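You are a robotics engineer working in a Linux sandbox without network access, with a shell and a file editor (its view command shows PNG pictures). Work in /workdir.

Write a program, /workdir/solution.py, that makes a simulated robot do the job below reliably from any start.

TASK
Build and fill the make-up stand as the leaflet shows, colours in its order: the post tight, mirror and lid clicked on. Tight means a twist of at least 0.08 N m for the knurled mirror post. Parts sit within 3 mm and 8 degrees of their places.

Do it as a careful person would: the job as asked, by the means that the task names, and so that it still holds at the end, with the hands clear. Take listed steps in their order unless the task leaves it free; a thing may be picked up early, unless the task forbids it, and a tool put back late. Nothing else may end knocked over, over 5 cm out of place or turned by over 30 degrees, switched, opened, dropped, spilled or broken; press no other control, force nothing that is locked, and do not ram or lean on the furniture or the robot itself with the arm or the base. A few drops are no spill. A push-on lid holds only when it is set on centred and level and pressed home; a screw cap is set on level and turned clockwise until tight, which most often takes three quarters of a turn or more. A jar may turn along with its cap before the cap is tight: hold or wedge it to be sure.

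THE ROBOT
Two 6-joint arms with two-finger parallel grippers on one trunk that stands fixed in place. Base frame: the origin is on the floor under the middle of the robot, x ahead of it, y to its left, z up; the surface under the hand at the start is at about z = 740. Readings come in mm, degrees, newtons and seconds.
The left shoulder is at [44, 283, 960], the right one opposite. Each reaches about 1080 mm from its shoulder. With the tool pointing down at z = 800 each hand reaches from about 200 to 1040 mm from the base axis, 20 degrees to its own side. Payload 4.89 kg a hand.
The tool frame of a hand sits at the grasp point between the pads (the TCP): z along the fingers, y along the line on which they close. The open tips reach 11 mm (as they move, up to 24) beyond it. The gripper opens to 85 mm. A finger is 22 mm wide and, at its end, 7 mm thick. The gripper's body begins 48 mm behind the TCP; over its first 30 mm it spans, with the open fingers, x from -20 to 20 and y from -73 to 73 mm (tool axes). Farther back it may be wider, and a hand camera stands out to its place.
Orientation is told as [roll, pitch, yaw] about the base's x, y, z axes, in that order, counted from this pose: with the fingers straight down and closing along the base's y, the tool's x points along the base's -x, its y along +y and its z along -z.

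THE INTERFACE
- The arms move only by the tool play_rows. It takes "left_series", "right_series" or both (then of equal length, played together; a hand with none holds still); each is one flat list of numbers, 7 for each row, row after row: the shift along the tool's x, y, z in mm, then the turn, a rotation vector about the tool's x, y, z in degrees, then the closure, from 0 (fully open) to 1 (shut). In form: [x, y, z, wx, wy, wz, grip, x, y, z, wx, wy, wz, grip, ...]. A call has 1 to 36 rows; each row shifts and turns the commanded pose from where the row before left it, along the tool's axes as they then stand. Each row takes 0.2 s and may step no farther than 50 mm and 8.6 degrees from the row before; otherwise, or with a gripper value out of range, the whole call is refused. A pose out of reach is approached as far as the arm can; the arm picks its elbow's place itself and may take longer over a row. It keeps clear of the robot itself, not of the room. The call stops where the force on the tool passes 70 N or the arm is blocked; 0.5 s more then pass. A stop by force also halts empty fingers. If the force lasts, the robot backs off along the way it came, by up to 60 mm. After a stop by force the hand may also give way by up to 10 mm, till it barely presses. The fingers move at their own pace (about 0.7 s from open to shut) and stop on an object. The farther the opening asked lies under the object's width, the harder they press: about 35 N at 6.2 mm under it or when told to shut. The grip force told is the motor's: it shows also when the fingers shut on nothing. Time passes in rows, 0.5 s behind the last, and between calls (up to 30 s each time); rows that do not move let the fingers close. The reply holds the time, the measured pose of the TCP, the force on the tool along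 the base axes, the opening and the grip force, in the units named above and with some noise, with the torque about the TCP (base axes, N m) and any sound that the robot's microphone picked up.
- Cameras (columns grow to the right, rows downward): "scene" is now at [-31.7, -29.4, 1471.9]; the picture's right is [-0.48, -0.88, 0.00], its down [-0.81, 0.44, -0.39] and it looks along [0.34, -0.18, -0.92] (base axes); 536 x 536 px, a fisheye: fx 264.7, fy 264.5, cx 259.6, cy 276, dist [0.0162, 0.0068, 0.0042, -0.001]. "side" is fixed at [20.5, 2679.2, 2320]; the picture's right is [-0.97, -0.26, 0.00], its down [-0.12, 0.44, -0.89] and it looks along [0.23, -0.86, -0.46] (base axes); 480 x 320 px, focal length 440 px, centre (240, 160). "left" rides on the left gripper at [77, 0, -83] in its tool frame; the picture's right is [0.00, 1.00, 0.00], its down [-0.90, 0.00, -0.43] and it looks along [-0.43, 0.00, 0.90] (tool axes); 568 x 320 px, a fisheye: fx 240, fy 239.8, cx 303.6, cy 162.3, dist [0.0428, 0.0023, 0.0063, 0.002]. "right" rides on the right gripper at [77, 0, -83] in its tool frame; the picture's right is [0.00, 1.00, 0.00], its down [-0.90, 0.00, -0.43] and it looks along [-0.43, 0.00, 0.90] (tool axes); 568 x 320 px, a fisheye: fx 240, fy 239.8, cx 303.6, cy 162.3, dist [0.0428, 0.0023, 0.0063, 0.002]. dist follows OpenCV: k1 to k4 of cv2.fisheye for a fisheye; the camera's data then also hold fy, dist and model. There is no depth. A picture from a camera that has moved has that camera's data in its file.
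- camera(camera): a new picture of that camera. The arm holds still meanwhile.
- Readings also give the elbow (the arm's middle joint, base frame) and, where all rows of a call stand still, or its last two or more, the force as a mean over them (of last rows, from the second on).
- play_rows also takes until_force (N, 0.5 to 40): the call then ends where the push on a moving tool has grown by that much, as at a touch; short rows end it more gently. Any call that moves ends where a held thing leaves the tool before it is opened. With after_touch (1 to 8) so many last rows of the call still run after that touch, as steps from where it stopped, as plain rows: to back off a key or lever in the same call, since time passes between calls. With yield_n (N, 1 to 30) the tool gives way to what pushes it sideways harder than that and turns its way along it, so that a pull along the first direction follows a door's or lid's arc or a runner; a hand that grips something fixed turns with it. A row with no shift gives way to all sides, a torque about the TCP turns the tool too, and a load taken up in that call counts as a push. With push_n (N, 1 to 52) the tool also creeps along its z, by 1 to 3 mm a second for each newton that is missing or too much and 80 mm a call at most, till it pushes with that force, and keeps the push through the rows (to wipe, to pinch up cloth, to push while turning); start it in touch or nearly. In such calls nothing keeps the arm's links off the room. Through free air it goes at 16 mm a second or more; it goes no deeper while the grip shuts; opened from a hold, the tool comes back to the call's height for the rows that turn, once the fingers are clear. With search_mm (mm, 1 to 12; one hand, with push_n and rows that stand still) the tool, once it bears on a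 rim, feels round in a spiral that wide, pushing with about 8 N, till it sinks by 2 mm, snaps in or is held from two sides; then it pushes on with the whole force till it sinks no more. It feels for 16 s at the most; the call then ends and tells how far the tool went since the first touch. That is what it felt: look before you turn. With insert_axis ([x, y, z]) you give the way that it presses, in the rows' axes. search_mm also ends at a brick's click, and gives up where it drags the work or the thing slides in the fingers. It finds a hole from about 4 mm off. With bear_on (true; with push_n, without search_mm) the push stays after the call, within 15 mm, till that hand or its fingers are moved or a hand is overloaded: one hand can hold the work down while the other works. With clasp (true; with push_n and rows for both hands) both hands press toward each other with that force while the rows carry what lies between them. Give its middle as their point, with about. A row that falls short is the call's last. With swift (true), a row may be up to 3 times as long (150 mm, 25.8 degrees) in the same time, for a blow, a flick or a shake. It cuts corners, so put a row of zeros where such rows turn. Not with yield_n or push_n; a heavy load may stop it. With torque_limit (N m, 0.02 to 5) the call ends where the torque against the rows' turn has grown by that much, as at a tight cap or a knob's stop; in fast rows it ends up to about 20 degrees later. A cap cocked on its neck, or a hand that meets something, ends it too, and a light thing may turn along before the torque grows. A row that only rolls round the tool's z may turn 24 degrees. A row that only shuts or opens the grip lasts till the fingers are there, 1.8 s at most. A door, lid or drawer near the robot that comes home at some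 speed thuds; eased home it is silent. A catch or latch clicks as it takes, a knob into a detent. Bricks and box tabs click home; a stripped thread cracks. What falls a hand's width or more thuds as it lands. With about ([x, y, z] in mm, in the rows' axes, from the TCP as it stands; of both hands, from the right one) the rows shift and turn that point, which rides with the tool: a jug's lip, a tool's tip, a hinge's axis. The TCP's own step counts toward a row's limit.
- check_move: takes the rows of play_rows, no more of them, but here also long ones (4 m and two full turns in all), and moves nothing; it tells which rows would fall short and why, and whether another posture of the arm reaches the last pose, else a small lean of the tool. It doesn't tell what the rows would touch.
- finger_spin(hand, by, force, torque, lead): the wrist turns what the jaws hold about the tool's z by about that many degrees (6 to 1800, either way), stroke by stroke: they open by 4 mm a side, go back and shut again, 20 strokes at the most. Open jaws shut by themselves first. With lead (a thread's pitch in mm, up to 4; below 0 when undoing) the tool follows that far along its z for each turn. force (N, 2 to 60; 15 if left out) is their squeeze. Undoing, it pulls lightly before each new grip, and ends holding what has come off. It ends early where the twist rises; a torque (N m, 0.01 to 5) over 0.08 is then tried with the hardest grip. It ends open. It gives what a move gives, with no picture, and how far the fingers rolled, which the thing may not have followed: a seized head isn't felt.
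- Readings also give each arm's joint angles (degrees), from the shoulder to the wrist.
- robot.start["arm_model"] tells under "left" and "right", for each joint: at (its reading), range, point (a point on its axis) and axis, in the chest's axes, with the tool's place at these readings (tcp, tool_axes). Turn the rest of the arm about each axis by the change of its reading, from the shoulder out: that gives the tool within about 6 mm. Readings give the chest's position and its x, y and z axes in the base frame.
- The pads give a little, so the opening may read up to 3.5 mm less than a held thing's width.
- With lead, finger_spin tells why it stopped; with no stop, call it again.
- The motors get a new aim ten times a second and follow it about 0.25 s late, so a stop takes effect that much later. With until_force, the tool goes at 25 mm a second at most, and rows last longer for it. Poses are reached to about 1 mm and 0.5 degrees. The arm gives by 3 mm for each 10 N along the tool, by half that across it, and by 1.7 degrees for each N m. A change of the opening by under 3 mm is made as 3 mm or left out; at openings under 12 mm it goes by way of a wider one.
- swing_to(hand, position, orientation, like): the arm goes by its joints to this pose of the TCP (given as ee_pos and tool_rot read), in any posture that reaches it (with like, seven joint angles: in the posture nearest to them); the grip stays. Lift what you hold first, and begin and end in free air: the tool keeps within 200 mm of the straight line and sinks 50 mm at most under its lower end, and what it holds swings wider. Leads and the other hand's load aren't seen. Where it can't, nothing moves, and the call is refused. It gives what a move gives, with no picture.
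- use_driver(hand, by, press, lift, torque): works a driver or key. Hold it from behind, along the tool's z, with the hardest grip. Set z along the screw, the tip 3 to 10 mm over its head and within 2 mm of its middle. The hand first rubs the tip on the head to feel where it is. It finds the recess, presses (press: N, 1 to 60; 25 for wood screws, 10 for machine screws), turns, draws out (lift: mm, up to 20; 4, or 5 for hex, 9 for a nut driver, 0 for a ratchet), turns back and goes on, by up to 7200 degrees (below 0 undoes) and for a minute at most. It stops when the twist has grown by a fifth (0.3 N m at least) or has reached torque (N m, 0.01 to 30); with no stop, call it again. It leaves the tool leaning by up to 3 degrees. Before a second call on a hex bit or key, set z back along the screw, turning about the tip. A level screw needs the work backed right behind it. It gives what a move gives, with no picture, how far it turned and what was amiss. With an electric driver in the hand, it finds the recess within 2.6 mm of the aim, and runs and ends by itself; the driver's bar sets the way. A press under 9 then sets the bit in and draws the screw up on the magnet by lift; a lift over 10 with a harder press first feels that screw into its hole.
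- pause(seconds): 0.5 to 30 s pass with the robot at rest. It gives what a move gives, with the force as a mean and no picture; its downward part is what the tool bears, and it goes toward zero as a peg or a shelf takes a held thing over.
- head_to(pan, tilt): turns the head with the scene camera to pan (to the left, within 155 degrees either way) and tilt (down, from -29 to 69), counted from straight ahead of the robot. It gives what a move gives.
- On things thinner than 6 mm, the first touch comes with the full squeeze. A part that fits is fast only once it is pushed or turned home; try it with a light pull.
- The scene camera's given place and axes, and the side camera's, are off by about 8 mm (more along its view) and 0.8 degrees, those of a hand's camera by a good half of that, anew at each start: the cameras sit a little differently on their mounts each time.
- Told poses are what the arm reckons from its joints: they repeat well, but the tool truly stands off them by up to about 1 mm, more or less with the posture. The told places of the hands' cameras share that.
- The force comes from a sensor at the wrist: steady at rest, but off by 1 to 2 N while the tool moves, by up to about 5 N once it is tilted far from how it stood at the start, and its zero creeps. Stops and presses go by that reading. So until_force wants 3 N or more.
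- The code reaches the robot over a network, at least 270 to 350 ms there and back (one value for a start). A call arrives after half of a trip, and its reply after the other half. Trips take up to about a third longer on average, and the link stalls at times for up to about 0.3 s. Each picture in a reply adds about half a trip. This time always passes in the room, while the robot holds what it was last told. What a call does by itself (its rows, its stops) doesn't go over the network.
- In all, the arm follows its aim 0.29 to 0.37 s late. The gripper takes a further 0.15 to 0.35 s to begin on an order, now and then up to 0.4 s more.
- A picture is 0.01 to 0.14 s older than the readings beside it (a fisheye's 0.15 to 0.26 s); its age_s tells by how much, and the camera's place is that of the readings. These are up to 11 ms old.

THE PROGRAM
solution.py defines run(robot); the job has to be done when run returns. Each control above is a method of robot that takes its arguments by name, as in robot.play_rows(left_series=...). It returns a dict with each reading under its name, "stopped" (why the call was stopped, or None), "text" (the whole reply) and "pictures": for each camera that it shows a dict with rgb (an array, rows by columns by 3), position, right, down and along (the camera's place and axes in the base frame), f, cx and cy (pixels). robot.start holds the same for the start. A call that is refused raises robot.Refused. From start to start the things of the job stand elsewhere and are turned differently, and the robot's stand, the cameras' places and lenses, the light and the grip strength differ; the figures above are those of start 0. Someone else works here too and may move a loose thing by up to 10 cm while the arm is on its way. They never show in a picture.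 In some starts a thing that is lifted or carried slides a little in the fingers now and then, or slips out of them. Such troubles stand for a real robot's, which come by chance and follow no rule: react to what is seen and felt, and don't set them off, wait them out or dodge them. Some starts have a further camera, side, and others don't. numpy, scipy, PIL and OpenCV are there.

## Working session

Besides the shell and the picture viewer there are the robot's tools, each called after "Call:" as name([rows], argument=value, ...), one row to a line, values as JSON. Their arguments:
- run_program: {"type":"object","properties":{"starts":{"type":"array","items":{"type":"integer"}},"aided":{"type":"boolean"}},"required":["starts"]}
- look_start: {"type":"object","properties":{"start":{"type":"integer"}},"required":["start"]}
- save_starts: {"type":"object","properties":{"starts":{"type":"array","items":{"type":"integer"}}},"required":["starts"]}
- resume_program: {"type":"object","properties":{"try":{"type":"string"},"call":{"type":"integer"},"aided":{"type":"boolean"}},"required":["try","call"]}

Start 0 reads:
time_s: 0.0
left_ee_pos: [607.2, 222.7, 1090.2]
left_tool_rot: [0.0, 0.0, 0.0]
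left_force: [0.0, 0.0, 0.0]
left_ft_torque: [0.0, 0.0, 0.0]
left_width: 85.2
left_gripper_force: 0.0
left_joint angles: [6.5, 10.3, 0.0, 86.4, 96.8, 90.0, 6.5]
left_elbow: [135.0, 404.1, 1378.0]
right_ee_pos: [657.7, -242.1, 1005.9]
right_tool_rot: [0.0, 0.0, -0.1]
right_force: [0.0, 0.0, 0.0]
right_ft_torque: [0.0, 0.0, 0.0]
right_width: 85.2
right_gripper_force: 0.0
right_joint angles: [4.2, 18.5, 0.0, 88.7, 107.2, 90.0, 4.3]
right_elbow: [192.9, -402.9, 1362.9]
chest position: [0.0, -0.0, 960.1]
chest axes: [[1.0, -0.0004, 0.0], [0.0004, 1.0, 0.0], [0.0, 0.0, 1.0]]
head pan, tilt: [-28.4, 67.3]
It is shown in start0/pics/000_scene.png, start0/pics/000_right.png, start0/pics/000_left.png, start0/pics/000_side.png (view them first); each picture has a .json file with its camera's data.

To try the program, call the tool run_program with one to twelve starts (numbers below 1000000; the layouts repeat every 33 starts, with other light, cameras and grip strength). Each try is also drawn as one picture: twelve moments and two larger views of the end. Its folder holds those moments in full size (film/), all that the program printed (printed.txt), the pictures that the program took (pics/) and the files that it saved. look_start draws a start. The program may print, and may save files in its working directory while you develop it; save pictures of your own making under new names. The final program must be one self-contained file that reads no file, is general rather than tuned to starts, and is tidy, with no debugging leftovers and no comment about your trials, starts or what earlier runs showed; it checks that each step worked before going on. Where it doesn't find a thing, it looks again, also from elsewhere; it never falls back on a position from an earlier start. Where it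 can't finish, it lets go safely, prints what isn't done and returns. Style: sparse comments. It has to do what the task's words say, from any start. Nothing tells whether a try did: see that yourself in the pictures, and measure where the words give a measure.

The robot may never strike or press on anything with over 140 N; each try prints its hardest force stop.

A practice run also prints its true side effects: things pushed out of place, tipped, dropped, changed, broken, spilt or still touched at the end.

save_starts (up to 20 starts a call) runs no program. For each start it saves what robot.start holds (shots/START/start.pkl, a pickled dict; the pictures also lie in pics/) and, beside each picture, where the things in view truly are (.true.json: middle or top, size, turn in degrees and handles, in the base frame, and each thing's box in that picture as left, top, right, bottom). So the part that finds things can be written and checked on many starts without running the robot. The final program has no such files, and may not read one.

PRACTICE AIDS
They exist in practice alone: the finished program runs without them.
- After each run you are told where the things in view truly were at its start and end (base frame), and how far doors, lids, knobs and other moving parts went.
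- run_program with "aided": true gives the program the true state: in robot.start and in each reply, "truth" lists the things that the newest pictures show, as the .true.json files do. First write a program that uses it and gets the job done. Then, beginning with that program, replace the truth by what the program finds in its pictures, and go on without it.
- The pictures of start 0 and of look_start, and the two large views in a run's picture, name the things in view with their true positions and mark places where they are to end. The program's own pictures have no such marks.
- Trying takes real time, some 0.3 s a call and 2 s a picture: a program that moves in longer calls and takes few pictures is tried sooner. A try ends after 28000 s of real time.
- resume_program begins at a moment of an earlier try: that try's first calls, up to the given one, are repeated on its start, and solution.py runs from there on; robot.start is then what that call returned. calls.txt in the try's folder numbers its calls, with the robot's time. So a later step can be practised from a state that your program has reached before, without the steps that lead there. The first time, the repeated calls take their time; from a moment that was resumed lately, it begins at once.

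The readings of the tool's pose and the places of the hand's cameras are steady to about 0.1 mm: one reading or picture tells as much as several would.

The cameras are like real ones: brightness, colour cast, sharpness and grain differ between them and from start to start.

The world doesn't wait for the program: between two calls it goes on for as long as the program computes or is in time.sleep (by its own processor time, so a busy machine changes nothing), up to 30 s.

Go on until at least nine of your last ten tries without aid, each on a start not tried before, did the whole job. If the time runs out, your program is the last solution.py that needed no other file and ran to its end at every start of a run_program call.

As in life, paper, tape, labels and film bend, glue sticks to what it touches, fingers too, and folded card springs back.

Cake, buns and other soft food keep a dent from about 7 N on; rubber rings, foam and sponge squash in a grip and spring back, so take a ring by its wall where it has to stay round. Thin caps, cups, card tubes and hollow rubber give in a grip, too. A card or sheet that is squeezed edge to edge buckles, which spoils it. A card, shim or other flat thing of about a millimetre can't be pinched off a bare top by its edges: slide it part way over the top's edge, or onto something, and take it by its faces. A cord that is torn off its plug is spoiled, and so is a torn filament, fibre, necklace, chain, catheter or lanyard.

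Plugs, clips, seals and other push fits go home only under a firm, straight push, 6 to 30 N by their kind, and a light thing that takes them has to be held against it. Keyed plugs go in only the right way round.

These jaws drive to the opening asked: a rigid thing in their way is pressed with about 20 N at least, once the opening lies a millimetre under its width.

```bash
cd /workdir; ls -laR . | head -50; cat start0/pics/*.json; nproc; free -g
```

```text
.:
total 16
drwxr-xr-x  4 agent agent 4096 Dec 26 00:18 .
drwxr-xr-x 22 root  root  4096 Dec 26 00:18 ..
drwxr-xr-x  2 agent agent 4096 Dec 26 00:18 pics
drwxr-xr-x  3 agent agent 4096 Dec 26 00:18 start0

./pics:
total 8
drwxr-xr-x 2 agent agent 4096 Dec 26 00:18 .
drwxr-xr-x 4 agent agent 4096 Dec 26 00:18 ..

./start0:
total 12
drwxr-xr-x 3 agent agent 4096 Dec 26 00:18 .
drwxr-xr-x 4 agent agent 4096 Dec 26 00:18 ..
drwxr-xr-x 2 agent agent 4096 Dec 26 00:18 pics

./start0/pics:
total 1236
drwxr-xr-x 2 agent agent   4096 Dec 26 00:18 .
drwxr-xr-x 3 agent agent   4096 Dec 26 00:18 ..
-rw-r--r-- 1 agent agent    267 Jan  1  1970 000_left.json
-rw-r--r-- 1 agent agent 274473 Jan  1  1970 000_left.png
-rw-r--r-- 1 agent agent    266 Jan  1  1970 000_right.json
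-rw-r--r-- 1 agent agent 247221 Jan  1  1970 000_right.png
-rw-r--r-- 1 agent agent    272 Jan  1  1970 000_scene.json
-rw-r--r-- 1 agent agent 491189 Jan  1  1970 000_scene.png
-rw-r--r-- 1 agent agent    196 Jan  1  1970 000_side.json
-rw-r--r-- 1 agent agent 220487 Jan  1  1970 000_side.png
{"position": [529.8, 221.9, 1173.8], "right": [0.0013, 1.0, -0.0003], "down": [0.903, -0.0011, 0.4295], "along": [0.4295, -0.0009, -0.903], "f": 240.0, "cx": 303.6, "cy": 162.3, "fy": 239.8, "dist": [0.0428, 0.0023, 0.0063, 0.002], "model": "fisheye", "age_s": 0.214}{"position": [580.3, -242.2, 1089.1], "right": [0.0025, 1.0, -0.001], "down": [0.903, -0.0018, 0.4297], "along": [0.4297, -0.002, -0.903], "f": 240.0, "cx": 303.6, "cy": 162.3, "fy": 239.8, "dist": [0.0428, 0.0023, 0.0063, 0.002], "model": "fisheye", "age_s": 0.207}{"position": [-31.7, -29.4, 1471.9], "right": [-0.4766, -0.8791, 0.0], "down": [-0.8113, 0.4398, -0.3851], "along": [0.3386, -0.1835, -0.9229], "f": 264.7, "cx": 259.6, "cy": 276.0, "fy": 264.5, "dist": [0.0162, 0.0068, 0.0042, -0.001], "model": "fisheye", "age_s": 0.182}{"position": [20.5, 2679.2, 2320.0], "right": [-0.9664, -0.2572, 0.0], "down": [-0.1183, 0.4446, -0.8879], "along": [0.2284, -0.858, -0.4601], "f": 439.6, "cx": 240.0, "cy": 160.0, "age_s": 0.048}2
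               total        used        free      shared  buff/cache   available
Mem:               3           0           3           0           0           3
Swap:              0           0           0
```

View /workdir/start0/pics/000_scene.png

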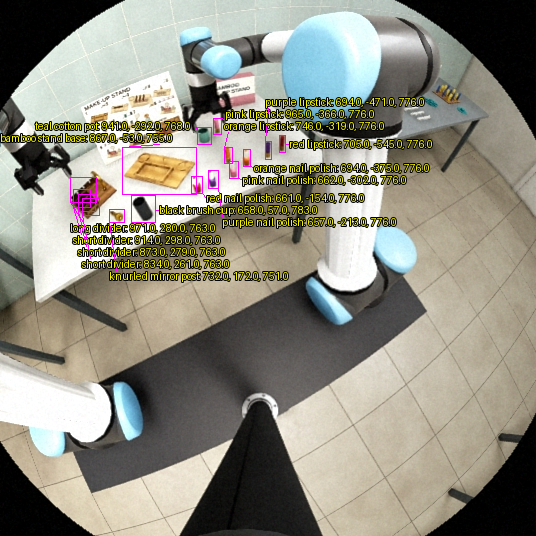

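View /workdir/start0/pics/000_right.png

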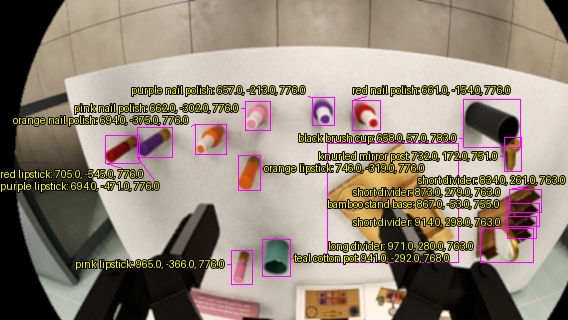

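View /workdir/start0/pics/000_left.png

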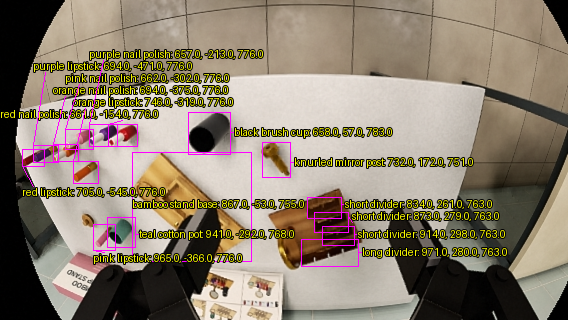

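View /workdir/start0/pics/000_side.png

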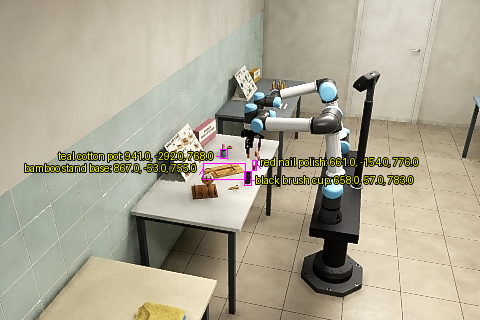

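Call:
save_starts(starts=[0,1,2,3,4,5,6,7,8,9,10,11,12,13,14,15,16,17,18,19])

```text
shots/0: start.pkl, pics/000_scene.true.json, pics/000_right.true.json, pics/000_left.true.json, pics/000_side.true.json
shots/1: start.pkl, pics/000_scene.true.json, pics/000_right.true.json, pics/000_left.true.json
shots/2: start.pkl, pics/000_scene.true.json, pics/000_right.true.json, pics/000_left.true.json, pics/000_side.true.json
shots/3: start.pkl, pics/000_scene.true.json, pics/000_right.true.json, pics/000_left.true.json, pics/000_side.true.json
shots/4: start.pkl, pics/000_scene.true.json, pics/000_right.true.json, pics/000_left.true.json
shots/5: start.pkl, pics/000_scene.true.json, pics/000_right.true.json, pics/000_left.true.json
shots/6: start.pkl, pics/000_scene.true.json, pics/000_right.true.json, pics/000_left.true.json
shots/7: start.pkl, pics/000_scene.true.json, pics/000_right.true.json, pics/000_left.true.json
shots/8: start.pkl, pics/000_scene.true.json, pics/000_right.true.json, pics/000_left.true.json, pics/000_side.true.json
shots/9: start.pkl, pics/000_scene.true.json, pics/000_right.true.json, pics/000_left.true.json
shots/10: start.pkl, pics/000_scene.true.json, pics/000_right.true.json, pics/000_left.true.json
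shots/11: start.pkl, pics/000_scene.true.json, pics/000_right.true.json, pics/000_left.true.json, pics/000_side.true.json
shots/12: start.pkl, pics/000_scene.true.json, pics/000_right.true.json, pics/000_left.true.json, pics/000_side.true.json
shots/13: start.pkl, pics/000_scene.true.json, pics/000_right.true.json, pics/000_left.true.json
shots/14: start.pkl, pics/000_scene.true.json, pics/000_right.true.json, pics/000_left.true.json
shots/15: start.pkl, pics/000_scene.true.json, pics/000_right.true.json, pics/000_left.true.json
shots/16: start.pkl, pics/000_scene.true.json, pics/000_right.true.json, pics/000_left.true.json
shots/17: start.pkl, pics/000_scene.true.json, pics/000_right.true.json, pics/000_left.true.json, pics/000_side.true.json
shots/18: start.pkl, pics/000_scene.true.json, pics/000_right.true.json, pics/000_left.true.json, pics/000_side.true.json
shots/19: start.pkl, pics/000_scene.true.json, pics/000_right.true.json, pics/000_left.true.json
```

```bash
cd /workdir; ls -R shots/0; for f in shots/0/pics/*.true.json; do echo $f; cat $f; echo; done; python3 -c "
import pickle
d=pickle.load(open('shots/0/start.pkl','rb'))
for k,v in d.items():
    if k=='pictures':
        for c,p in v.items(): print(c,{a:(b if a!='rgb' else b.shape) for a,b in p.items()})
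    else: print(k,repr(v))
"; python3 -c "import cv2,scipy,numpy,sys;print(cv2.__version__,scipy.__version__,numpy.__version__,sys.version)"; pip list 2>/dev/null
```

```text
shots/0:
pics
start.pkl

shots/0/pics:
000_left.json
000_left.png
000_left.true.json
000_right.json
000_right.png
000_right.true.json
000_scene.json
000_scene.png
000_scene.true.json
000_side.json
000_side.png
000_side.true.json
shots/0/pics/000_left.true.json
{"time_s": 0.0, "things": [{"name": "bamboo stand base", "centre": [867.0, -53.0, 755.0], "size": [280.0, 150.0, 30.0], "yaw": -141.0, "tilt": 0, "foot_top_z": [740.0, 770.0], "box": [132, 152, 251, 261]}, {"name": "long divider", "centre": [971.0, 280.0, 763.0], "size": [145.0, 4.0, 30.0], "yaw": -66.0, "tilt": 0, "foot_top_z": [748.0, 778.0], "box": [301, 239, 358, 266]}, {"name": "short divider", "centre": [914.0, 298.0, 763.0], "size": [73.0, 4.0, 30.0], "yaw": -66.0, "tilt": 0, "foot_top_z": [748.0, 778.0], "box": [322, 226, 354, 245]}, {"name": "short divider", "centre": [873.0, 279.0, 763.0], "size": [73.0, 4.0, 30.0], "yaw": -66.0, "tilt": 0, "foot_top_z": [748.0, 778.0], "box": [314, 212, 348, 232]}, {"name": "short divider", "centre": [834.0, 261.0, 763.0], "size": [73.0, 4.0, 30.0], "yaw": -66.0, "tilt": 0, "foot_top_z": [748.0, 778.0], "box": [307, 197, 341, 218]}, {"name": "black brush cup", "centre": [658.0, 57.0, 783.0], "size": [48.0, 48.0, 85.0], "yaw": 36.0, "tilt": 0, "foot_top_z": [740.0, 825.0], "box": [188, 112, 230, 154]}, {"name": "teal cotton pot", "centre": [941.0, -292.0, 768.0], "size": [48.0, 48.0, 55.0], "yaw": 58.0, "tilt": 0, "foot_top_z": [740.0, 795.0], "box": [107, 217, 135, 247]}, {"name": "red lipstick", "centre": [705.0, -545.0, 776.0], "size": [21.0, 21.0, 72.0], "yaw": -131.0, "tilt": 0, "foot_top_z": [740.0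, 812.0], "box": [22, 149, 44, 166]}, {"name": "red nail polish", "centre": [661.0, -154.0, 776.0], "size": [28.0, 28.0, 72.0], "yaw": 49.0, "tilt": 0, "foot_top_z": [740.0, 812.0], "box": [108, 124, 137, 146]}, {"name": "orange lipstick", "centre": [746.0, -319.0, 776.0], "size": [21.0, 21.0, 72.0], "yaw": 25.0, "tilt": 0, "foot_top_z": [740.0, 812.0], "box": [73, 161, 98, 183]}, {"name": "orange nail polish", "centre": [694.0, -375.0, 776.0], "size": [28.0, 28.0, 72.0], "yaw": -120.0, "tilt": 0, "foot_top_z": [740.0, 812.0], "box": [53, 144, 78, 161]}, {"name": "pink lipstick", "centre": [965.0, -366.0, 776.0], "size": [21.0, 21.0, 72.0], "yaw": -14.0, "tilt": 0, "foot_top_z": [740.0, 812.0], "box": [93, 224, 115, 250]}, {"name": "pink nail polish", "centre": [662.0, -302.0, 776.0], "size": [28.0, 28.0, 72.0], "yaw": -86.0, "tilt": 0, "foot_top_z": [740.0, 812.0], "box": [65, 129, 93, 149]}, {"name": "purple lipstick", "centre": [694.0, -471.0, 776.0], "size": [21.0, 21.0, 72.0], "yaw": -140.0, "tilt": 0, "foot_top_z": [740.0, 812.0], "box": [33, 145, 58, 162]}, {"name": "purple nail polish", "centre": [657.0, -213.0, 776.0], "size": [28.0, 28.0, 72.0], "yaw": 22.0, "tilt": 0, "foot_top_z": [740.0, 812.0], "box": [89, 124, 117, 146]}, {"name": "knurled mirror post", "centre": [732.0, 172.0, 751.0], "size": [32.0, 32.0, 73.0], "yaw": 101.0, "tilt": 98, "foot_top_z": [726.0, 777.0], "box": [262, 142, 290, 177]}]}
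shots/0/pics/000_right.true.json
{"time_s": 0.0, "things": [{"name": "bamboo stand base", "centre": [867.0, -53.0, 755.0], "size": [280.0, 150.0, 30.0], "yaw": -141.0, "tilt": 0, "foot_top_z": [740.0, 770.0], "box": [327, 143, 458, 262]}, {"name": "long divider", "centre": [971.0, 280.0, 763.0], "size": [145.0, 4.0, 30.0], "yaw": -66.0, "tilt": 0, "foot_top_z": [748.0, 778.0], "box": [480, 228, 533, 262]}, {"name": "short divider", "centre": [914.0, 298.0, 763.0], "size": [73.0, 4.0, 30.0], "yaw": -66.0, "tilt": 0, "foot_top_z": [748.0, 778.0], "box": [507, 216, 536, 238]}, {"name": "short divider", "centre": [873.0, 279.0, 763.0], "size": [73.0, 4.0, 30.0], "yaw": -66.0, "tilt": 0, "foot_top_z": [748.0, 778.0], "box": [507, 203, 539, 226]}, {"name": "short divider", "centre": [834.0, 261.0, 763.0], "size": [73.0, 4.0, 30.0], "yaw": -66.0, "tilt": 0, "foot_top_z": [748.0, 778.0], "box": [509, 189, 541, 212]}, {"name": "black brush cup", "centre": [658.0, 57.0, 783.0], "size": [48.0, 48.0, 85.0], "yaw": 36.0, "tilt": 0, "foot_top_z": [740.0, 825.0], "box": [463, 99, 520, 147]}, {"name": "teal cotton pot", "centre": [941.0, -292.0, 768.0], "size": [48.0, 48.0, 55.0], "yaw": 58.0, "tilt": 0, "foot_top_z": [740.0, 795.0], "box": [262, 239, 290, 276]}, {"name": "red lipstick", "centre": [705.0, -545.0, 776.0], "size": [21.0, 21.0, 72.0], "yaw": -131.0, "tilt": 0, "foot_top_z": [740.0, 812.0], "box": [105, 135, 139, 163]}, {"name": "red nail polish", "centre": [661.0, -154.0, 776.0], "size": [28.0, 28.0, 72.0], "yaw": 49.0, "tilt": 0, "foot_top_z": [740.0, 812.0], "box": [352, 100, 380, 130]}, {"name": "orange lipstick", "centre": [746.0, -319.0, 776.0], "size": [21.0, 21.0, 72.0], "yaw": 25.0, "tilt": 0, "foot_top_z": [740.0, 812.0], "box": [238, 155, 260, 190]}, {"name": "orange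 nail polish", "centre": [694.0, -375.0, 776.0], "size": [28.0, 28.0, 72.0], "yaw": -120.0, "tilt": 0, "foot_top_z": [740.0, 812.0], "box": [195, 124, 226, 154]}, {"name": "pink lipstick", "centre": [965.0, -366.0, 776.0], "size": [21.0, 21.0, 72.0], "yaw": -14.0, "tilt": 0, "foot_top_z": [740.0, 812.0], "box": [231, 250, 252, 284]}, {"name": "pink nail polish", "centre": [662.0, -302.0, 776.0], "size": [28.0, 28.0, 72.0], "yaw": -86.0, "tilt": 0, "foot_top_z": [740.0, 812.0], "box": [245, 101, 270, 130]}, {"name": "purple lipstick", "centre": [694.0, -471.0, 776.0], "size": [21.0, 21.0, 72.0], "yaw": -140.0, "tilt": 0, "foot_top_z": [740.0, 812.0], "box": [137, 127, 172, 157]}, {"name": "purple nail polish", "centre": [657.0, -213.0, 776.0], "size": [28.0, 28.0, 72.0], "yaw": 22.0, "tilt": 0, "foot_top_z": [740.0, 812.0], "box": [312, 97, 334, 125]}, {"name": "knurled mirror post", "centre": [732.0, 172.0, 751.0], "size": [32.0, 32.0, 73.0], "yaw": 101.0, "tilt": 98, "foot_top_z": [726.0, 777.0], "box": [504, 137, 521, 171]}]}
shots/0/pics/000_scene.true.json
{"time_s": 0.0, "things": [{"name": "bamboo stand base", "centre": [867.0, -53.0, 755.0], "size": [280.0, 150.0, 30.0], "yaw": -141.0, "tilt": 0, "foot_top_z": [740.0, 770.0], "box": [122, 147, 196, 194]}, {"name": "long divider", "centre": [971.0, 280.0, 763.0], "size": [145.0, 4.0, 30.0], "yaw": -66.0, "tilt": 0, "foot_top_z": [748.0, 778.0], "box": [70, 177, 96, 202]}, {"name": "short divider", "centre": [914.0, 298.0, 763.0], "size": [73.0, 4.0, 30.0], "yaw": -66.0, "tilt": 0, "foot_top_z": [748.0, 778.0], "box": [73, 189, 90, 207]}, {"name": "short divider", "centre": [873.0, 279.0, 763.0], "size": [73.0, 4.0, 30.0], "yaw": -66.0, "tilt": 0, "foot_top_z": [748.0, 778.0], "box": [78, 194, 95, 211]}, {"name": "short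 divider", "centre": [834.0, 261.0, 763.0], "size": [73.0, 4.0, 30.0], "yaw": -66.0, "tilt": 0, "foot_top_z": [748.0, 778.0], "box": [82, 198, 99, 215]}, {"name": "black brush cup", "centre": [658.0, 57.0, 783.0], "size": [48.0, 48.0, 85.0], "yaw": 36.0, "tilt": 0, "foot_top_z": [740.0, 825.0], "box": [131, 195, 155, 222]}, {"name": "teal cotton pot", "centre": [941.0, -292.0, 768.0], "size": [48.0, 48.0, 55.0], "yaw": 58.0, "tilt": 0, "foot_top_z": [740.0, 795.0], "box": [197, 127, 211, 144]}, {"name": "red lipstick", "centre": [705.0, -545.0, 776.0], "size": [21.0, 21.0, 72.0], "yaw": -131.0, "tilt": 0, "foot_top_z": [740.0, 812.0], "box": [279, 135, 285, 152]}, {"name": "red nail polish", "centre": [661.0, -154.0, 776.0], "size": [28.0, 28.0, 72.0], "yaw": 49.0, "tilt": 0, "foot_top_z": [740.0, 812.0], "box": [191, 176, 202, 193]}, {"name": "orange lipstick", "centre": [746.0, -319.0, 776.0], "size": [21.0, 21.0, 72.0], "yaw": 25.0, "tilt": 0, "foot_top_z": [740.0, 812.0], "box": [224, 147, 232, 163]}, {"name": "orange nail polish", "centre": [694.0, -375.0, 776.0], "size": [28.0, 28.0, 72.0], "yaw": -120.0, "tilt": 0, "foot_top_z": [740.0, 812.0], "box": [243, 149, 250, 166]}, {"name": "pink lipstick", "centre": [965.0, -366.0, 776.0], "size": [21.0, 21.0, 72.0], "yaw": -14.0, "tilt": 0, "foot_top_z": [740.0, 812.0], "box": [213, 118, 221, 134]}, {"name": "pink nail polish", "centre": [662.0, -302.0, 776.0], "size": [28.0, 28.0, 72.0], "yaw": -86.0, "tilt": 0, "foot_top_z": [740.0, 812.0], "box": [229, 161, 238, 178]}, {"name": "purple lipstick", "centre": [694.0, -471.0, 776.0], "size": [21.0, 21.0, 72.0], "yaw": -140.0, "tilt": 0, "foot_top_z": [740.0, 812.0], "box": [265, 141, 271, 159]}, {"name": "purple nail polish", "centre": [657.0, -213.0, 776.0], "size": [28.0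, 28.0, 72.0], "yaw": 22.0, "tilt": 0, "foot_top_z": [740.0, 812.0], "box": [208, 170, 218, 188]}, {"name": "knurled mirror post", "centre": [732.0, 172.0, 751.0], "size": [32.0, 32.0, 73.0], "yaw": 101.0, "tilt": 98, "foot_top_z": [726.0, 777.0], "box": [109, 209, 124, 222]}]}
shots/0/pics/000_side.true.json
{"time_s": 0.0, "things": [{"name": "bamboo stand base", "centre": [867.0, -53.0, 755.0], "size": [280.0, 150.0, 30.0], "yaw": -141.0, "tilt": 0, "foot_top_z": [740.0, 770.0], "box": [203, 163, 245, 179]}, {"name": "long divider", "centre": [971.0, 280.0, 763.0], "size": [145.0, 4.0, 30.0], "yaw": -66.0, "tilt": 0, "foot_top_z": [748.0, 778.0]}, {"name": "short divider", "centre": [914.0, 298.0, 763.0], "size": [73.0, 4.0, 30.0], "yaw": -66.0, "tilt": 0, "foot_top_z": [748.0, 778.0]}, {"name": "short divider", "centre": [873.0, 279.0, 763.0], "size": [73.0, 4.0, 30.0], "yaw": -66.0, "tilt": 0, "foot_top_z": [748.0, 778.0]}, {"name": "short divider", "centre": [834.0, 261.0, 763.0], "size": [73.0, 4.0, 30.0], "yaw": -66.0, "tilt": 0, "foot_top_z": [748.0, 778.0]}, {"name": "black brush cup", "centre": [658.0, 57.0, 783.0], "size": [48.0, 48.0, 85.0], "yaw": 36.0, "tilt": 0, "foot_top_z": [740.0, 825.0], "box": [244, 171, 251, 185]}, {"name": "teal cotton pot", "centre": [941.0, -292.0, 768.0], "size": [48.0, 48.0, 55.0], "yaw": 58.0, "tilt": 0, "foot_top_z": [740.0, 795.0], "box": [220, 149, 227, 158]}, {"name": "red lipstick", "centre": [705.0, -545.0, 776.0], "size": [21.0, 21.0, 72.0], "yaw": -131.0, "tilt": 0, "foot_top_z": [740.0, 812.0]}, {"name": "red nail polish", "centre": [661.0, -154.0, 776.0], "size": [28.0, 28.0, 72.0], "yaw": 49.0, "tilt": 0, "foot_top_z": [740.0, 812.0], "box": [252, 160, 256, 170]}, {"name": "orange lipstick", "centre": [746.0, -319.0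, 776.0], "size": [21.0, 21.0, 72.0], "yaw": 25.0, "tilt": 0, "foot_top_z": [740.0, 812.0]}, {"name": "orange nail polish", "centre": [694.0, -375.0, 776.0], "size": [28.0, 28.0, 72.0], "yaw": -120.0, "tilt": 0, "foot_top_z": [740.0, 812.0]}, {"name": "pink lipstick", "centre": [965.0, -366.0, 776.0], "size": [21.0, 21.0, 72.0], "yaw": -14.0, "tilt": 0, "foot_top_z": [740.0, 812.0]}, {"name": "pink nail polish", "centre": [662.0, -302.0, 776.0], "size": [28.0, 28.0, 72.0], "yaw": -86.0, "tilt": 0, "foot_top_z": [740.0, 812.0]}, {"name": "purple lipstick", "centre": [694.0, -471.0, 776.0], "size": [21.0, 21.0, 72.0], "yaw": -140.0, "tilt": 0, "foot_top_z": [740.0, 812.0]}, {"name": "purple nail polish", "centre": [657.0, -213.0, 776.0], "size": [28.0, 28.0, 72.0], "yaw": 22.0, "tilt": 0, "foot_top_z": [740.0, 812.0]}, {"name": "knurled mirror post", "centre": [732.0, 172.0, 751.0], "size": [32.0, 32.0, 73.0], "yaw": 101.0, "tilt": 98, "foot_top_z": [726.0, 777.0]}]}
stopped None
text 'time_s: 0.0\nleft_ee_pos: [607.2, 222.7, 1090.2]\nleft_tool_rot: [0.0, 0.0, 0.0]\nleft_force: [0.0, 0.0, 0.0]\nleft_ft_torque: [0.0, 0.0, 0.0]\nleft_width: 85.2\nleft_gripper_force: 0.0\nleft_joint angles: [6.5, 10.3, 0.0, 86.4, 96.8, 90.0, 6.5]\nleft_elbow: [135.0, 404.1, 1378.0]\nright_ee_pos: [657.7, -242.1, 1005.9]\nright_tool_rot: [0.0, 0.0, -0.1]\nright_force: [0.0, 0.0, 0.0]\nright_ft_torque: [0.0, 0.0, 0.0]\nright_width: 85.2\nright_gripper_force: 0.0\nright_joint angles: [4.2, 18.5, 0.0, 88.7, 107.2, 90.0, 4.3]\nright_elbow: [192.9, -402.9, 1362.9]\nchest position: [0.0, -0.0, 960.1]\nchest axes: [[1.0, -0.0004, 0.0], [0.0004, 1.0, 0.0], [0.0, 0.0, 1.0]]\nhead pan, tilt: [-28.4, 67.3]'
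time_s 0.0
left_ee_pos [607.2, 222.7, 1090.2]
left_tool_rot [0.0, 0.0, 0.0]
left_force [0.0, 0.0, 0.0]
left_ft_torque [0.0, 0.0, 0.0]
left_width 85.2
left_gripper_force 0.0
left_joint angles [6.5, 10.3, 0.0, 86.4, 96.8, 90.0, 6.5]
left_elbow [135.0, 404.1, 1378.0]
right_ee_pos [657.7, -242.1, 1005.9]
right_tool_rot [0.0, 0.0, -0.1]
right_force [0.0, 0.0, 0.0]
right_ft_torque [0.0, 0.0, 0.0]
right_width 85.2
right_gripper_force 0.0
right_joint angles [4.2, 18.5, 0.0, 88.7, 107.2, 90.0, 4.3]
right_elbow [192.9, -402.9, 1362.9]
chest position [0.0, -0.0, 960.1]
chest axes [[1.0, -0.0004, 0.0], [0.0004, 1.0, 0.0], [0.0, 0.0, 1.0]]
head pan, tilt [-28.4, 67.3]
scene {'position': array([ -31.7,  -29.4, 1471.9]), 'right': array([-0.4766, -0.8791,  0.    ]), 'down': array([-0.8113,  0.4398, -0.3851]), 'along': array([ 0.3386, -0.1835, -0.9229]), 'f': 264.7, 'cx': 259.6, 'cy': 276.0, 'fy': 264.5, 'dist': array([ 0.0162,  0.0068,  0.0042, -0.001 ]), 'model': 'fisheye', 'age_s': 0.182, 'rgb': (536, 536, 3)}
right {'position': array([ 580.3, -242.2, 1089.1]), 'right': array([ 0.0025,  1.    , -0.001 ]), 'down': array([ 0.903 , -0.0018,  0.4297]), 'along': array([ 0.4297, -0.002 , -0.903 ]), 'f': 240.0, 'cx': 303.6, 'cy': 162.3, 'fy': 239.8, 'dist': array([0.0428, 0.0023, 0.0063, 0.002 ]), 'model': 'fisheye', 'age_s': 0.207, 'rgb': (320, 568, 3)}
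left {'position': array([ 529.8,  221.9, 1173.8]), 'right': array([ 1.3e-03,  1.0e+00, -3.0e-04]), 'down': array([ 0.903 , -0.0011,  0.4295]), 'along': array([ 4.295e-01, -9.000e-04, -9.030e-01]), 'f': 240.0, 'cx': 303.6, 'cy': 162.3, 'fy': 239.8, 'dist': array([0.0428, 0.0023, 0.0063, 0.002 ]), 'model': 'fisheye', 'age_s': 0.214, 'rgb': (320, 568, 3)}
side {'position': array([  20.5, 2679.2, 2320. ]), 'right': array([-0.9664, -0.2572,  0.    ]), 'down': array([-0.1183,  0.4446, -0.8879]), 'along': array([ 0.2284, -0.858 , -0.4601]), 'f': 439.6, 'cx': 240.0, 'cy': 160.0, 'age_s': 0.048, 'rgb': (320, 480, 3)}
arm_model {'left': {'at': [6.49, 10.35, 0.0, 86.38, 96.76, 90.01, 6.47], 'range': [[-170.0, 170.0], [-95.0, 112.0], [0.0, 0.0], [2.0, 164.0], [-66.0, 273.0], [-170.0, 170.0], [-175.0, 175.0]], 'point': [[60.0, 420.0, 0.0], [44.4, 282.9, 0.0], [44.4, 282.9, 0.0], [135.0, 404.4, 418.1], [521.9, 360.4, 372.2], [507.5, 234.3, 372.2], [606.9, 223.0, 272.3]], 'axis': [[0.0, 0.0, -1.0], [0.113, 0.9936, 0.0], [0.0, 0.0, 0.0], [0.113, 0.9936, 0.0], [-0.113, -0.9936, 0.0], [0.9936, -0.113, 0.0007], [-0.0007, -0.0001, 1.0]], 'slides': [False, False, False, False, False, False, False], 'tcp': [607.0, 223.0, 130.2], 'tool_axes': [[-1.0, 0.0003, -0.0007], [0.0003, 1.0, 0.0001], [0.0007, 0.0001, -1.0]]}, 'right': {'at': [4.22, 18.45, 0.0, 88.66, 107.15, 90.05, 4.3], 'range': [[-170.0, 170.0], [-95.0, 112.0], [0.0, 0.0], [2.0, 164.0], [-66.0, 273.0], [-170.0, 170.0], [-175.0, 175.0]], 'point': [[60.0, -420.0, 0.0], [49.9, -282.4, 0.0], [49.9, -282.4, 0.0], [193.6, -403.1, 403.2], [567.3, -375.6, 287.8], [557.9, -248.9, 287.8], [657.7, -241.7, 187.8]], 'axis': [[0.0, 0.0, 1.0], [-0.0735, 0.9973, 0.0], [0.0, 0.0, 0.0], [-0.0735, 0.9973, 0.0], [0.0735, -0.9973, 0.0], [-0.9973, -0.0735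, -0.0006], [0.0007, -0.0008, -1.0]], 'slides': [False, False, False, False, False, False, False], 'tcp': [657.8, -241.8, 45.8], 'tool_axes': [[-1.0, 0.0014, -0.0007], [0.0014, 1.0, -0.0008], [0.0007, -0.0008, -1.0]]}}
4.12.0 1.16.1 2.3.5 3.13.15 (main, Aug  5 2026, 12:25:43) [GCC 15.3.0]
```

Call:
save_starts(starts=[20,21,22,23,24,25,26,27,28,29,30,31,32])

```text
shots/20: start.pkl, pics/000_scene.true.json, pics/000_right.true.json, pics/000_left.true.json, pics/000_side.true.json
shots/21: start.pkl, pics/000_scene.true.json, pics/000_right.true.json, pics/000_left.true.json
shots/22: start.pkl, pics/000_scene.true.json, pics/000_right.true.json, pics/000_left.true.json
shots/23: start.pkl, pics/000_scene.true.json, pics/000_right.true.json, pics/000_left.true.json
shots/24: start.pkl, pics/000_scene.true.json, pics/000_right.true.json, pics/000_left.true.json, pics/000_side.true.json
shots/25: start.pkl, pics/000_scene.true.json, pics/000_right.true.json, pics/000_left.true.json
shots/26: start.pkl, pics/000_scene.true.json, pics/000_right.true.json, pics/000_left.true.json, pics/000_side.true.json
shots/27: start.pkl, pics/000_scene.true.json, pics/000_right.true.json, pics/000_left.true.json, pics/000_side.true.json
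shots/28: start.pkl, pics/000_scene.true.json, pics/000_right.true.json, pics/000_left.true.json
shots/29: start.pkl, pics/000_scene.true.json, pics/000_right.true.json, pics/000_left.true.json
shots/30: start.pkl, pics/000_scene.true.json, pics/000_right.true.json, pics/000_left.true.json, pics/000_side.true.json
shots/31: start.pkl, pics/000_scene.true.json, pics/000_right.true.json, pics/000_left.true.json
shots/32: start.pkl, pics/000_scene.true.json, pics/000_right.true.json, pics/000_left.true.json, pics/000_side.true.json
```

```bash
cd /workdir; cat > truths.py <<'E'
import json,glob,pickle,sys
for s in range(33):
    d=pickle.load(open(f'shots/{s}/start.pkl','rb'))
    T={}
    for f in glob.glob(f'shots/{s}/pics/*.true.json'):
        for t in json.load(open(f))['things']:
            T[(t['name'],tuple(t['centre']))]=t
    print('==',s,d['left_ee_pos'],d['right_ee_pos'],d['head pan, tilt'],d['chest position'],d['chest axes'][0], len(T))
    if s<int(sys.argv[1]):
      for k,t in sorted(T.items()):
        print('   ',t['name'],t['centre'],t['size'],t['yaw'],t['tilt'],t['foot_top_z'],{a:b for a,b in t.items() if a not in('name','centre','size','yaw','tilt','foot_top_z','box')})
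E
python3 truths.py 5
python3 -c "
from PIL import Image
for c in ['left','right','scene']:
    im=Image.open(f'shots/0/pics/000_{c}.png'); im.resize((im.width*3,im.height*3),Image.LANCZOS).save(f'/tmp/{c}.png')
"
```

```text
== 0 [607.2, 222.7, 1090.2] [657.7, -242.1, 1005.9] [-28.4, 67.3] [0.0, -0.0, 960.1] [1.0, -0.0004, 0.0] 16
    bamboo stand base [867.0, -53.0, 755.0] [280.0, 150.0, 30.0] -141.0 0 [740.0, 770.0] {}
    black brush cup [658.0, 57.0, 783.0] [48.0, 48.0, 85.0] 36.0 0 [740.0, 825.0] {}
    knurled mirror post [732.0, 172.0, 751.0] [32.0, 32.0, 73.0] 101.0 98 [726.0, 777.0] {}
    long divider [971.0, 280.0, 763.0] [145.0, 4.0, 30.0] -66.0 0 [748.0, 778.0] {}
    orange lipstick [746.0, -319.0, 776.0] [21.0, 21.0, 72.0] 25.0 0 [740.0, 812.0] {}
    orange nail polish [694.0, -375.0, 776.0] [28.0, 28.0, 72.0] -120.0 0 [740.0, 812.0] {}
    pink lipstick [965.0, -366.0, 776.0] [21.0, 21.0, 72.0] -14.0 0 [740.0, 812.0] {}
    pink nail polish [662.0, -302.0, 776.0] [28.0, 28.0, 72.0] -86.0 0 [740.0, 812.0] {}
    purple lipstick [694.0, -471.0, 776.0] [21.0, 21.0, 72.0] -140.0 0 [740.0, 812.0] {}
    purple nail polish [657.0, -213.0, 776.0] [28.0, 28.0, 72.0] 22.0 0 [740.0, 812.0] {}
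    red lipstick [705.0, -545.0, 776.0] [21.0, 21.0, 72.0] -131.0 0 [740.0, 812.0] {}
    red nail polish [661.0, -154.0, 776.0] [28.0, 28.0, 72.0] 49.0 0 [740.0, 812.0] {}
    short divider [834.0, 261.0, 763.0] [73.0, 4.0, 30.0] -66.0 0 [748.0, 778.0] {}
    short divider [873.0, 279.0, 763.0] [73.0, 4.0, 30.0] -66.0 0 [748.0, 778.0] {}
    short divider [914.0, 298.0, 763.0] [73.0, 4.0, 30.0] -66.0 0 [748.0, 778.0] {}
    teal cotton pot [941.0, -292.0, 768.0] [48.0, 48.0, 55.0] 58.0 0 [740.0, 795.0] {}
== 1 [638.4, 418.0, 1034.7] [566.5, -227.7, 985.2] [23.8, 42.9] [0.2, 0.3, 960.0] [1.0, -0.0004, 0.0] 16
    bamboo stand base [872.0, 82.0, 755.0] [280.0, 150.0, 30.0] 11.0 0 [740.0, 770.0] {}
    black brush cup [701.0, 473.0, 783.0] [48.0, 48.0, 85.0] 2.0 0 [740.0, 825.0] {}
    knurled mirror post [650.0, 215.0, 751.0] [32.0, 32.0, 73.0] 84.0 98 [726.0, 777.0] {}
    long divider [970.0, 368.0, 763.0] [145.0, 4.0, 30.0] -83.0 0 [748.0, 778.0] {}
    orange lipstick [772.0, -366.0, 776.0] [21.0, 21.0, 72.0] 96.0 0 [740.0, 812.0] {}
    orange nail polish [638.0, -204.0, 776.0] [28.0, 28.0, 72.0] 161.0 0 [740.0, 812.0] {}
    pink lipstick [906.0, -87.0, 776.0] [21.0, 21.0, 72.0] 48.0 0 [740.0, 812.0] {}
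    pink nail polish [735.0, -300.0, 776.0] [28.0, 28.0, 72.0] -103.0 0 [740.0, 812.0] {}
    purple lipstick [672.0, 150.0, 776.0] [21.0, 21.0, 72.0] 92.0 0 [740.0, 812.0] {}
    purple nail polish [664.0, -65.0, 776.0] [28.0, 28.0, 72.0] -86.0 0 [740.0, 812.0] {}
    red lipstick [627.0, 30.0, 776.0] [21.0, 21.0, 72.0] 145.0 0 [740.0, 812.0] {}
    red nail polish [677.0, -121.0, 776.0] [28.0, 28.0, 72.0] -133.0 0 [740.0, 812.0] {}
    short divider [834.0, 393.0, 763.0] [73.0, 4.0, 30.0] -83.0 0 [748.0, 778.0] {}
    short divider [876.0, 397.0, 763.0] [73.0, 4.0, 30.0] -83.0 0 [748.0, 778.0] {}
    short divider [921.0, 403.0, 763.0] [73.0, 4.0, 30.0] -83.0 0 [748.0, 778.0] {}
    teal cotton pot [1045.0, -118.0, 768.0] [48.0, 48.0, 55.0] -66.0 0 [740.0, 795.0] {}
== 2 [582.7, 279.4, 1089.3] [601.1, -329.3, 1030.2] [-0.6, 20.8] [0.1, -0.0, 960.0] [1.0, -0.0004, 0.0] 16
    bamboo stand base [836.0, -47.0, 755.0] [280.0, 150.0, 30.0] 79.0 0 [740.0, 770.0] {}
    black brush cup [752.0, 204.0, 783.0] [48.0, 48.0, 85.0] 98.0 0 [740.0, 825.0] {}
    knurled mirror post [655.0, 167.0, 751.0] [32.0, 32.0, 73.0] -141.0 98 [726.0, 777.0] {}
    long divider [984.0, 230.0, 763.0] [145.0, 4.0, 30.0] -101.0 0 [748.0, 778.0] {}
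    orange lipstick [850.0, -379.0, 776.0] [21.0, 21.0, 72.0] -176.0 0 [740.0, 812.0] {}
    orange nail polish [877.0, -499.0, 776.0] [28.0, 28.0, 72.0] -47.0 0 [740.0, 812.0] {}
    pink lipstick [792.0, -247.0, 776.0] [21.0, 21.0, 72.0] 51.0 0 [740.0, 812.0] {}
    pink nail polish [698.0, -88.0, 776.0] [28.0, 28.0, 72.0] -26.0 0 [740.0, 812.0] {}
    purple lipstick [741.0, -351.0, 776.0] [21.0, 21.0, 72.0] -160.0 0 [740.0, 812.0] {}
    purple nail polish [721.0, -295.0, 776.0] [28.0, 28.0, 72.0] -13.0 0 [740.0, 812.0] {}
    red lipstick [711.0, -420.0, 776.0] [21.0, 21.0, 72.0] -68.0 0 [740.0, 812.0] {}
    red nail polish [812.0, -320.0, 776.0] [28.0, 28.0, 72.0] 124.0 0 [740.0, 812.0] {}
    short divider [861.0, 295.0, 763.0] [73.0, 4.0, 30.0] -101.0 0 [748.0, 778.0] {}
    short divider [903.0, 286.0, 763.0] [73.0, 4.0, 30.0] -101.0 0 [748.0, 778.0] {}
    short divider [947.0, 278.0, 763.0] [73.0, 4.0, 30.0] -101.0 0 [748.0, 778.0] {}
    teal cotton pot [994.0, -25.0, 768.0] [48.0, 48.0, 55.0] -3.0 0 [740.0, 795.0] {}
== 3 [584.9, 382.9, 1000.1] [626.7, -212.3, 1028.2] [19.4, 32.0] [0.0, -0.2, 959.9] [1.0, -0.0004, 0.0] 16
    bamboo stand base [813.0, 169.0, 755.0] [280.0, 150.0, 30.0] -178.0 0 [740.0, 770.0] {}
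    black brush cup [649.0, 351.0, 783.0] [48.0, 48.0, 85.0] -174.0 0 [740.0, 825.0] {}
    knurled mirror post [612.0, 84.0, 751.0] [32.0, 32.0, 73.0] 146.0 98 [726.0, 777.0] {}
    long divider [1003.0, 386.0, 763.0] [145.0, 4.0, 30.0] -76.0 0 [748.0, 778.0] {}
    orange lipstick [733.0, 30.0, 776.0] [21.0, 21.0, 72.0] 60.0 0 [740.0, 812.0] {}
    orange nail polish [790.0, -264.0, 776.0] [28.0, 28.0, 72.0] 11.0 0 [740.0, 812.0] {}
    pink lipstick [851.0, -410.0, 776.0] [21.0, 21.0, 72.0] -62.0 0 [740.0, 812.0] {}
    pink nail polish [682.0, -274.0, 776.0] [28.0, 28.0, 72.0] 65.0 0 [740.0, 812.0] {}
    purple lipstick [671.0, -57.0, 776.0] [21.0, 21.0, 72.0] 176.0 0 [740.0, 812.0] {}
    purple nail polish [886.0, -128.0, 776.0] [28.0, 28.0, 72.0] 56.0 0 [740.0, 812.0] {}
    red lipstick [922.0, -312.0, 776.0] [21.0, 21.0, 72.0] 131.0 0 [740.0, 812.0] {}
    red nail polish [808.0, -171.0, 776.0] [28.0, 28.0, 72.0] -54.0 0 [740.0, 812.0] {}
    short divider [864.0, 393.0, 763.0] [73.0, 4.0, 30.0] -76.0 0 [748.0, 778.0] {}
    short divider [906.0, 403.0, 763.0] [73.0, 4.0, 30.0] -76.0 0 [748.0, 778.0] {}
    short divider [950.0, 414.0, 763.0] [73.0, 4.0, 30.0] -76.0 0 [748.0, 778.0] {}
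    teal cotton pot [1044.0, -193.0, 768.0] [48.0, 48.0, 55.0] 66.0 0 [740.0, 795.0] {}
== 4 [649.8, 182.9, 1006.4] [536.1, -255.6, 983.8] [16.0, 43.0] [0.1, -0.1, 960.3] [1.0, -0.0004, 0.0] 16
    bamboo stand base [809.0, -67.0, 755.0] [280.0, 150.0, 30.0] -169.0 0 [740.0, 770.0] {}
    black brush cup [642.0, 370.0, 783.0] [48.0, 48.0, 85.0] -110.0 0 [740.0, 825.0] {}
    knurled mirror post [686.0, 97.0, 751.0] [32.0, 32.0, 73.0] -79.0 98 [726.0, 777.0] {}
    long divider [941.0, 288.0, 763.0] [145.0, 4.0, 30.0] -70.0 0 [748.0, 778.0] {}
    orange lipstick [606.0, -93.0, 776.0] [21.0, 21.0, 72.0] -20.0 0 [740.0, 812.0] {}
    orange nail polish [1008.0, -342.0, 776.0] [28.0, 28.0, 72.0] -171.0 0 [740.0, 812.0] {}
    pink lipstick [874.0, -347.0, 776.0] [21.0, 21.0, 72.0] 8.0 0 [740.0, 812.0] {}
    pink nail polish [829.0, -447.0, 776.0] [28.0, 28.0, 72.0] 60.0 0 [740.0, 812.0] {}
    purple lipstick [628.0, 166.0, 776.0] [21.0, 21.0, 72.0] -78.0 0 [740.0, 812.0] {}
    purple nail polish [821.0, -293.0, 776.0] [28.0, 28.0, 72.0] 5.0 0 [740.0, 812.0] {}
    red lipstick [704.0, -364.0, 776.0] [21.0, 21.0, 72.0] -164.0 0 [740.0, 812.0] {}
    red nail polish [788.0, -208.0, 776.0] [28.0, 28.0, 72.0] -157.0 0 [740.0, 812.0] {}
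    short divider [802.0, 280.0, 763.0] [73.0, 4.0, 30.0] -70.0 0 [748.0, 778.0] {}
    short divider [843.0, 295.0, 763.0] [73.0, 4.0, 30.0] -70.0 0 [748.0, 778.0] {}
    short divider [885.0, 310.0, 763.0] [73.0, 4.0, 30.0] -70.0 0 [748.0, 778.0] {}
    teal cotton pot [701.0, -234.0, 768.0] [48.0, 48.0, 55.0] -65.0 0 [740.0, 795.0] {}
== 5 [550.0, 324.4, 1061.1] [550.4, -108.1, 980.9] [3.5, 42.2] [0.1, -0.0, 960.0] [1.0, -0.0004, 0.0] 16
== 6 [676.2, 340.7, 1009.8] [537.1, -160.1, 1063.5] [3.1, 41.5] [0.1, -0.1, 960.0] [1.0, -0.0004, 0.0] 16
== 7 [539.6, 151.4, 1067.4] [671.9, -387.1, 1030.4] [-6.2, 53.1] [-0.1, -0.0, 960.1] [1.0, -0.0004, 0.0] 16
== 8 [679.6, 410.6, 1034.2] [611.4, -226.8, 1031.3] [16.8, 37.3] [0.0, 0.0, 960.1] [1.0, -0.0004, 0.0] 16
== 9 [638.9, 250.1, 1061.3] [540.4, -146.3, 1050.8] [1.0, 44.1] [-0.0, -0.1, 960.0] [1.0, -0.0004, 0.0] 16
== 10 [533.9, 170.4, 1008.5] [651.0, -238.3, 1004.0] [-9.9, 56.3] [-0.1, 0.1, 959.9] [1.0, -0.0004, 0.0] 16
== 11 [566.1, 266.2, 1083.0] [524.3, -197.6, 1020.3] [-7.3, 44.1] [0.1, 0.1, 959.9] [1.0, -0.0004, 0.0] 16
== 12 [668.8, 297.7, 1071.5] [633.6, -253.5, 1085.5] [-15.0, 24.4] [0.1, -0.2, 960.0] [1.0, -0.0004, 0.0] 16
== 13 [664.6, 322.2, 1058.6] [640.4, -221.2, 1090.1] [9.6, 54.9] [0.1, -0.0, 960.0] [1.0, -0.0004, 0.0] 16
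== 14 [583.9, 217.6, 1007.1] [512.1, -349.7, 1045.7] [-12.4, 45.3] [0.1, 0.0, 960.2] [1.0, 0.0, 0.0] 16
== 15 [638.2, 199.1, 1055.9] [569.4, -239.6, 1069.7] [-23.7, 57.6] [-0.2, 0.0, 960.1] [1.0, -0.0004, 0.0] 16
== 16 [539.7, 150.7, 1067.9] [510.7, -230.4, 1028.3] [6.5, 23.0] [0.1, 0.2, 960.0] [1.0, -0.0004, 0.0] 16
== 17 [561.8, 469.1, 1030.7] [557.1, -63.0, 1007.7] [2.7, 41.0] [-0.0, -0.0, 960.0] [1.0, -0.0004, 0.0] 16
== 18 [598.4, 338.4, 983.0] [553.8, -85.0, 1020.7] [-2.4, 43.9] [0.2, 0.1, 960.0] [1.0, -0.0004, 0.0] 16
== 19 [383.4, 615.2, 1025.9] [677.9, -225.3, 985.3] [-2.2, 43.7] [-0.2, 0.0, 960.1] [1.0, -0.0004, 0.0] 16
== 20 [548.2, 297.5, 1048.8] [549.8, -109.3, 1013.4] [25.7, 30.6] [-0.1, 0.1, 960.1] [1.0, -0.0004, 0.0] 16
== 21 [616.7, 131.1, 1073.5] [532.1, -351.9, 1056.9] [-2.7, 44.7] [0.0, -0.0, 960.1] [1.0, 0.0, 0.0] 16
== 22 [625.4, 468.2, 991.2] [596.8, -120.5, 1021.0] [3.0, 44.6] [0.1, -0.1, 960.0] [1.0, -0.0004, 0.0] 16
== 23 [695.0, 261.8, 1029.9] [698.0, -392.9, 1051.7] [-11.7, 60.9] [-0.0, -0.0, 960.0] [1.0, -0.0004, 0.0] 16
== 24 [538.6, 270.5, 997.6] [677.8, -272.4, 1020.1] [3.4, 44.3] [-0.1, -0.1, 959.9] [1.0, -0.0004, 0.0] 16
== 25 [527.3, 189.9, 1063.8] [700.4, -324.5, 1001.7] [-9.7, 27.5] [0.2, 0.1, 960.0] [1.0, -0.0004, 0.0] 16
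== 26 [642.2, 325.0, 1056.6] [629.6, -249.5, 993.0] [18.5, 39.3] [-0.0, 0.1, 960.0] [1.0, -0.0004, 0.0] 16
== 27 [380.7, 621.2, 995.8] [613.0, -206.9, 1074.0] [-1.8, 39.7] [0.1, -0.0, 960.1] [1.0, -0.0004, 0.0] 16
== 28 [539.1, 154.6, 1073.1] [572.7, -334.6, 1024.5] [4.2, 46.0] [0.1, -0.1, 960.1] [1.0, 0.0, 0.0] 16
== 29 [575.7, 328.4, 1009.3] [549.8, -108.7, 1043.5] [5.9, 44.4] [-0.1, -0.1, 959.9] [1.0, -0.0004, 0.0] 16
== 30 [577.3, 251.4, 984.4] [692.2, -302.9, 986.3] [12.4, 40.4] [0.2, -0.0, 959.8] [1.0, -0.0004, 0.0] 16
== 31 [680.6, 381.9, 990.7] [626.5, -267.5, 1020.8] [-0.8, 28.0] [-0.0, -0.1, 960.0] [1.0, -0.0004, 0.0] 16
== 32 [506.9, 238.8, 1089.2] [545.0, -131.1, 1060.1] [7.4, 47.4] [-0.2, -0.1, 959.8] [1.0, -0.0004, 0.0] 16
```

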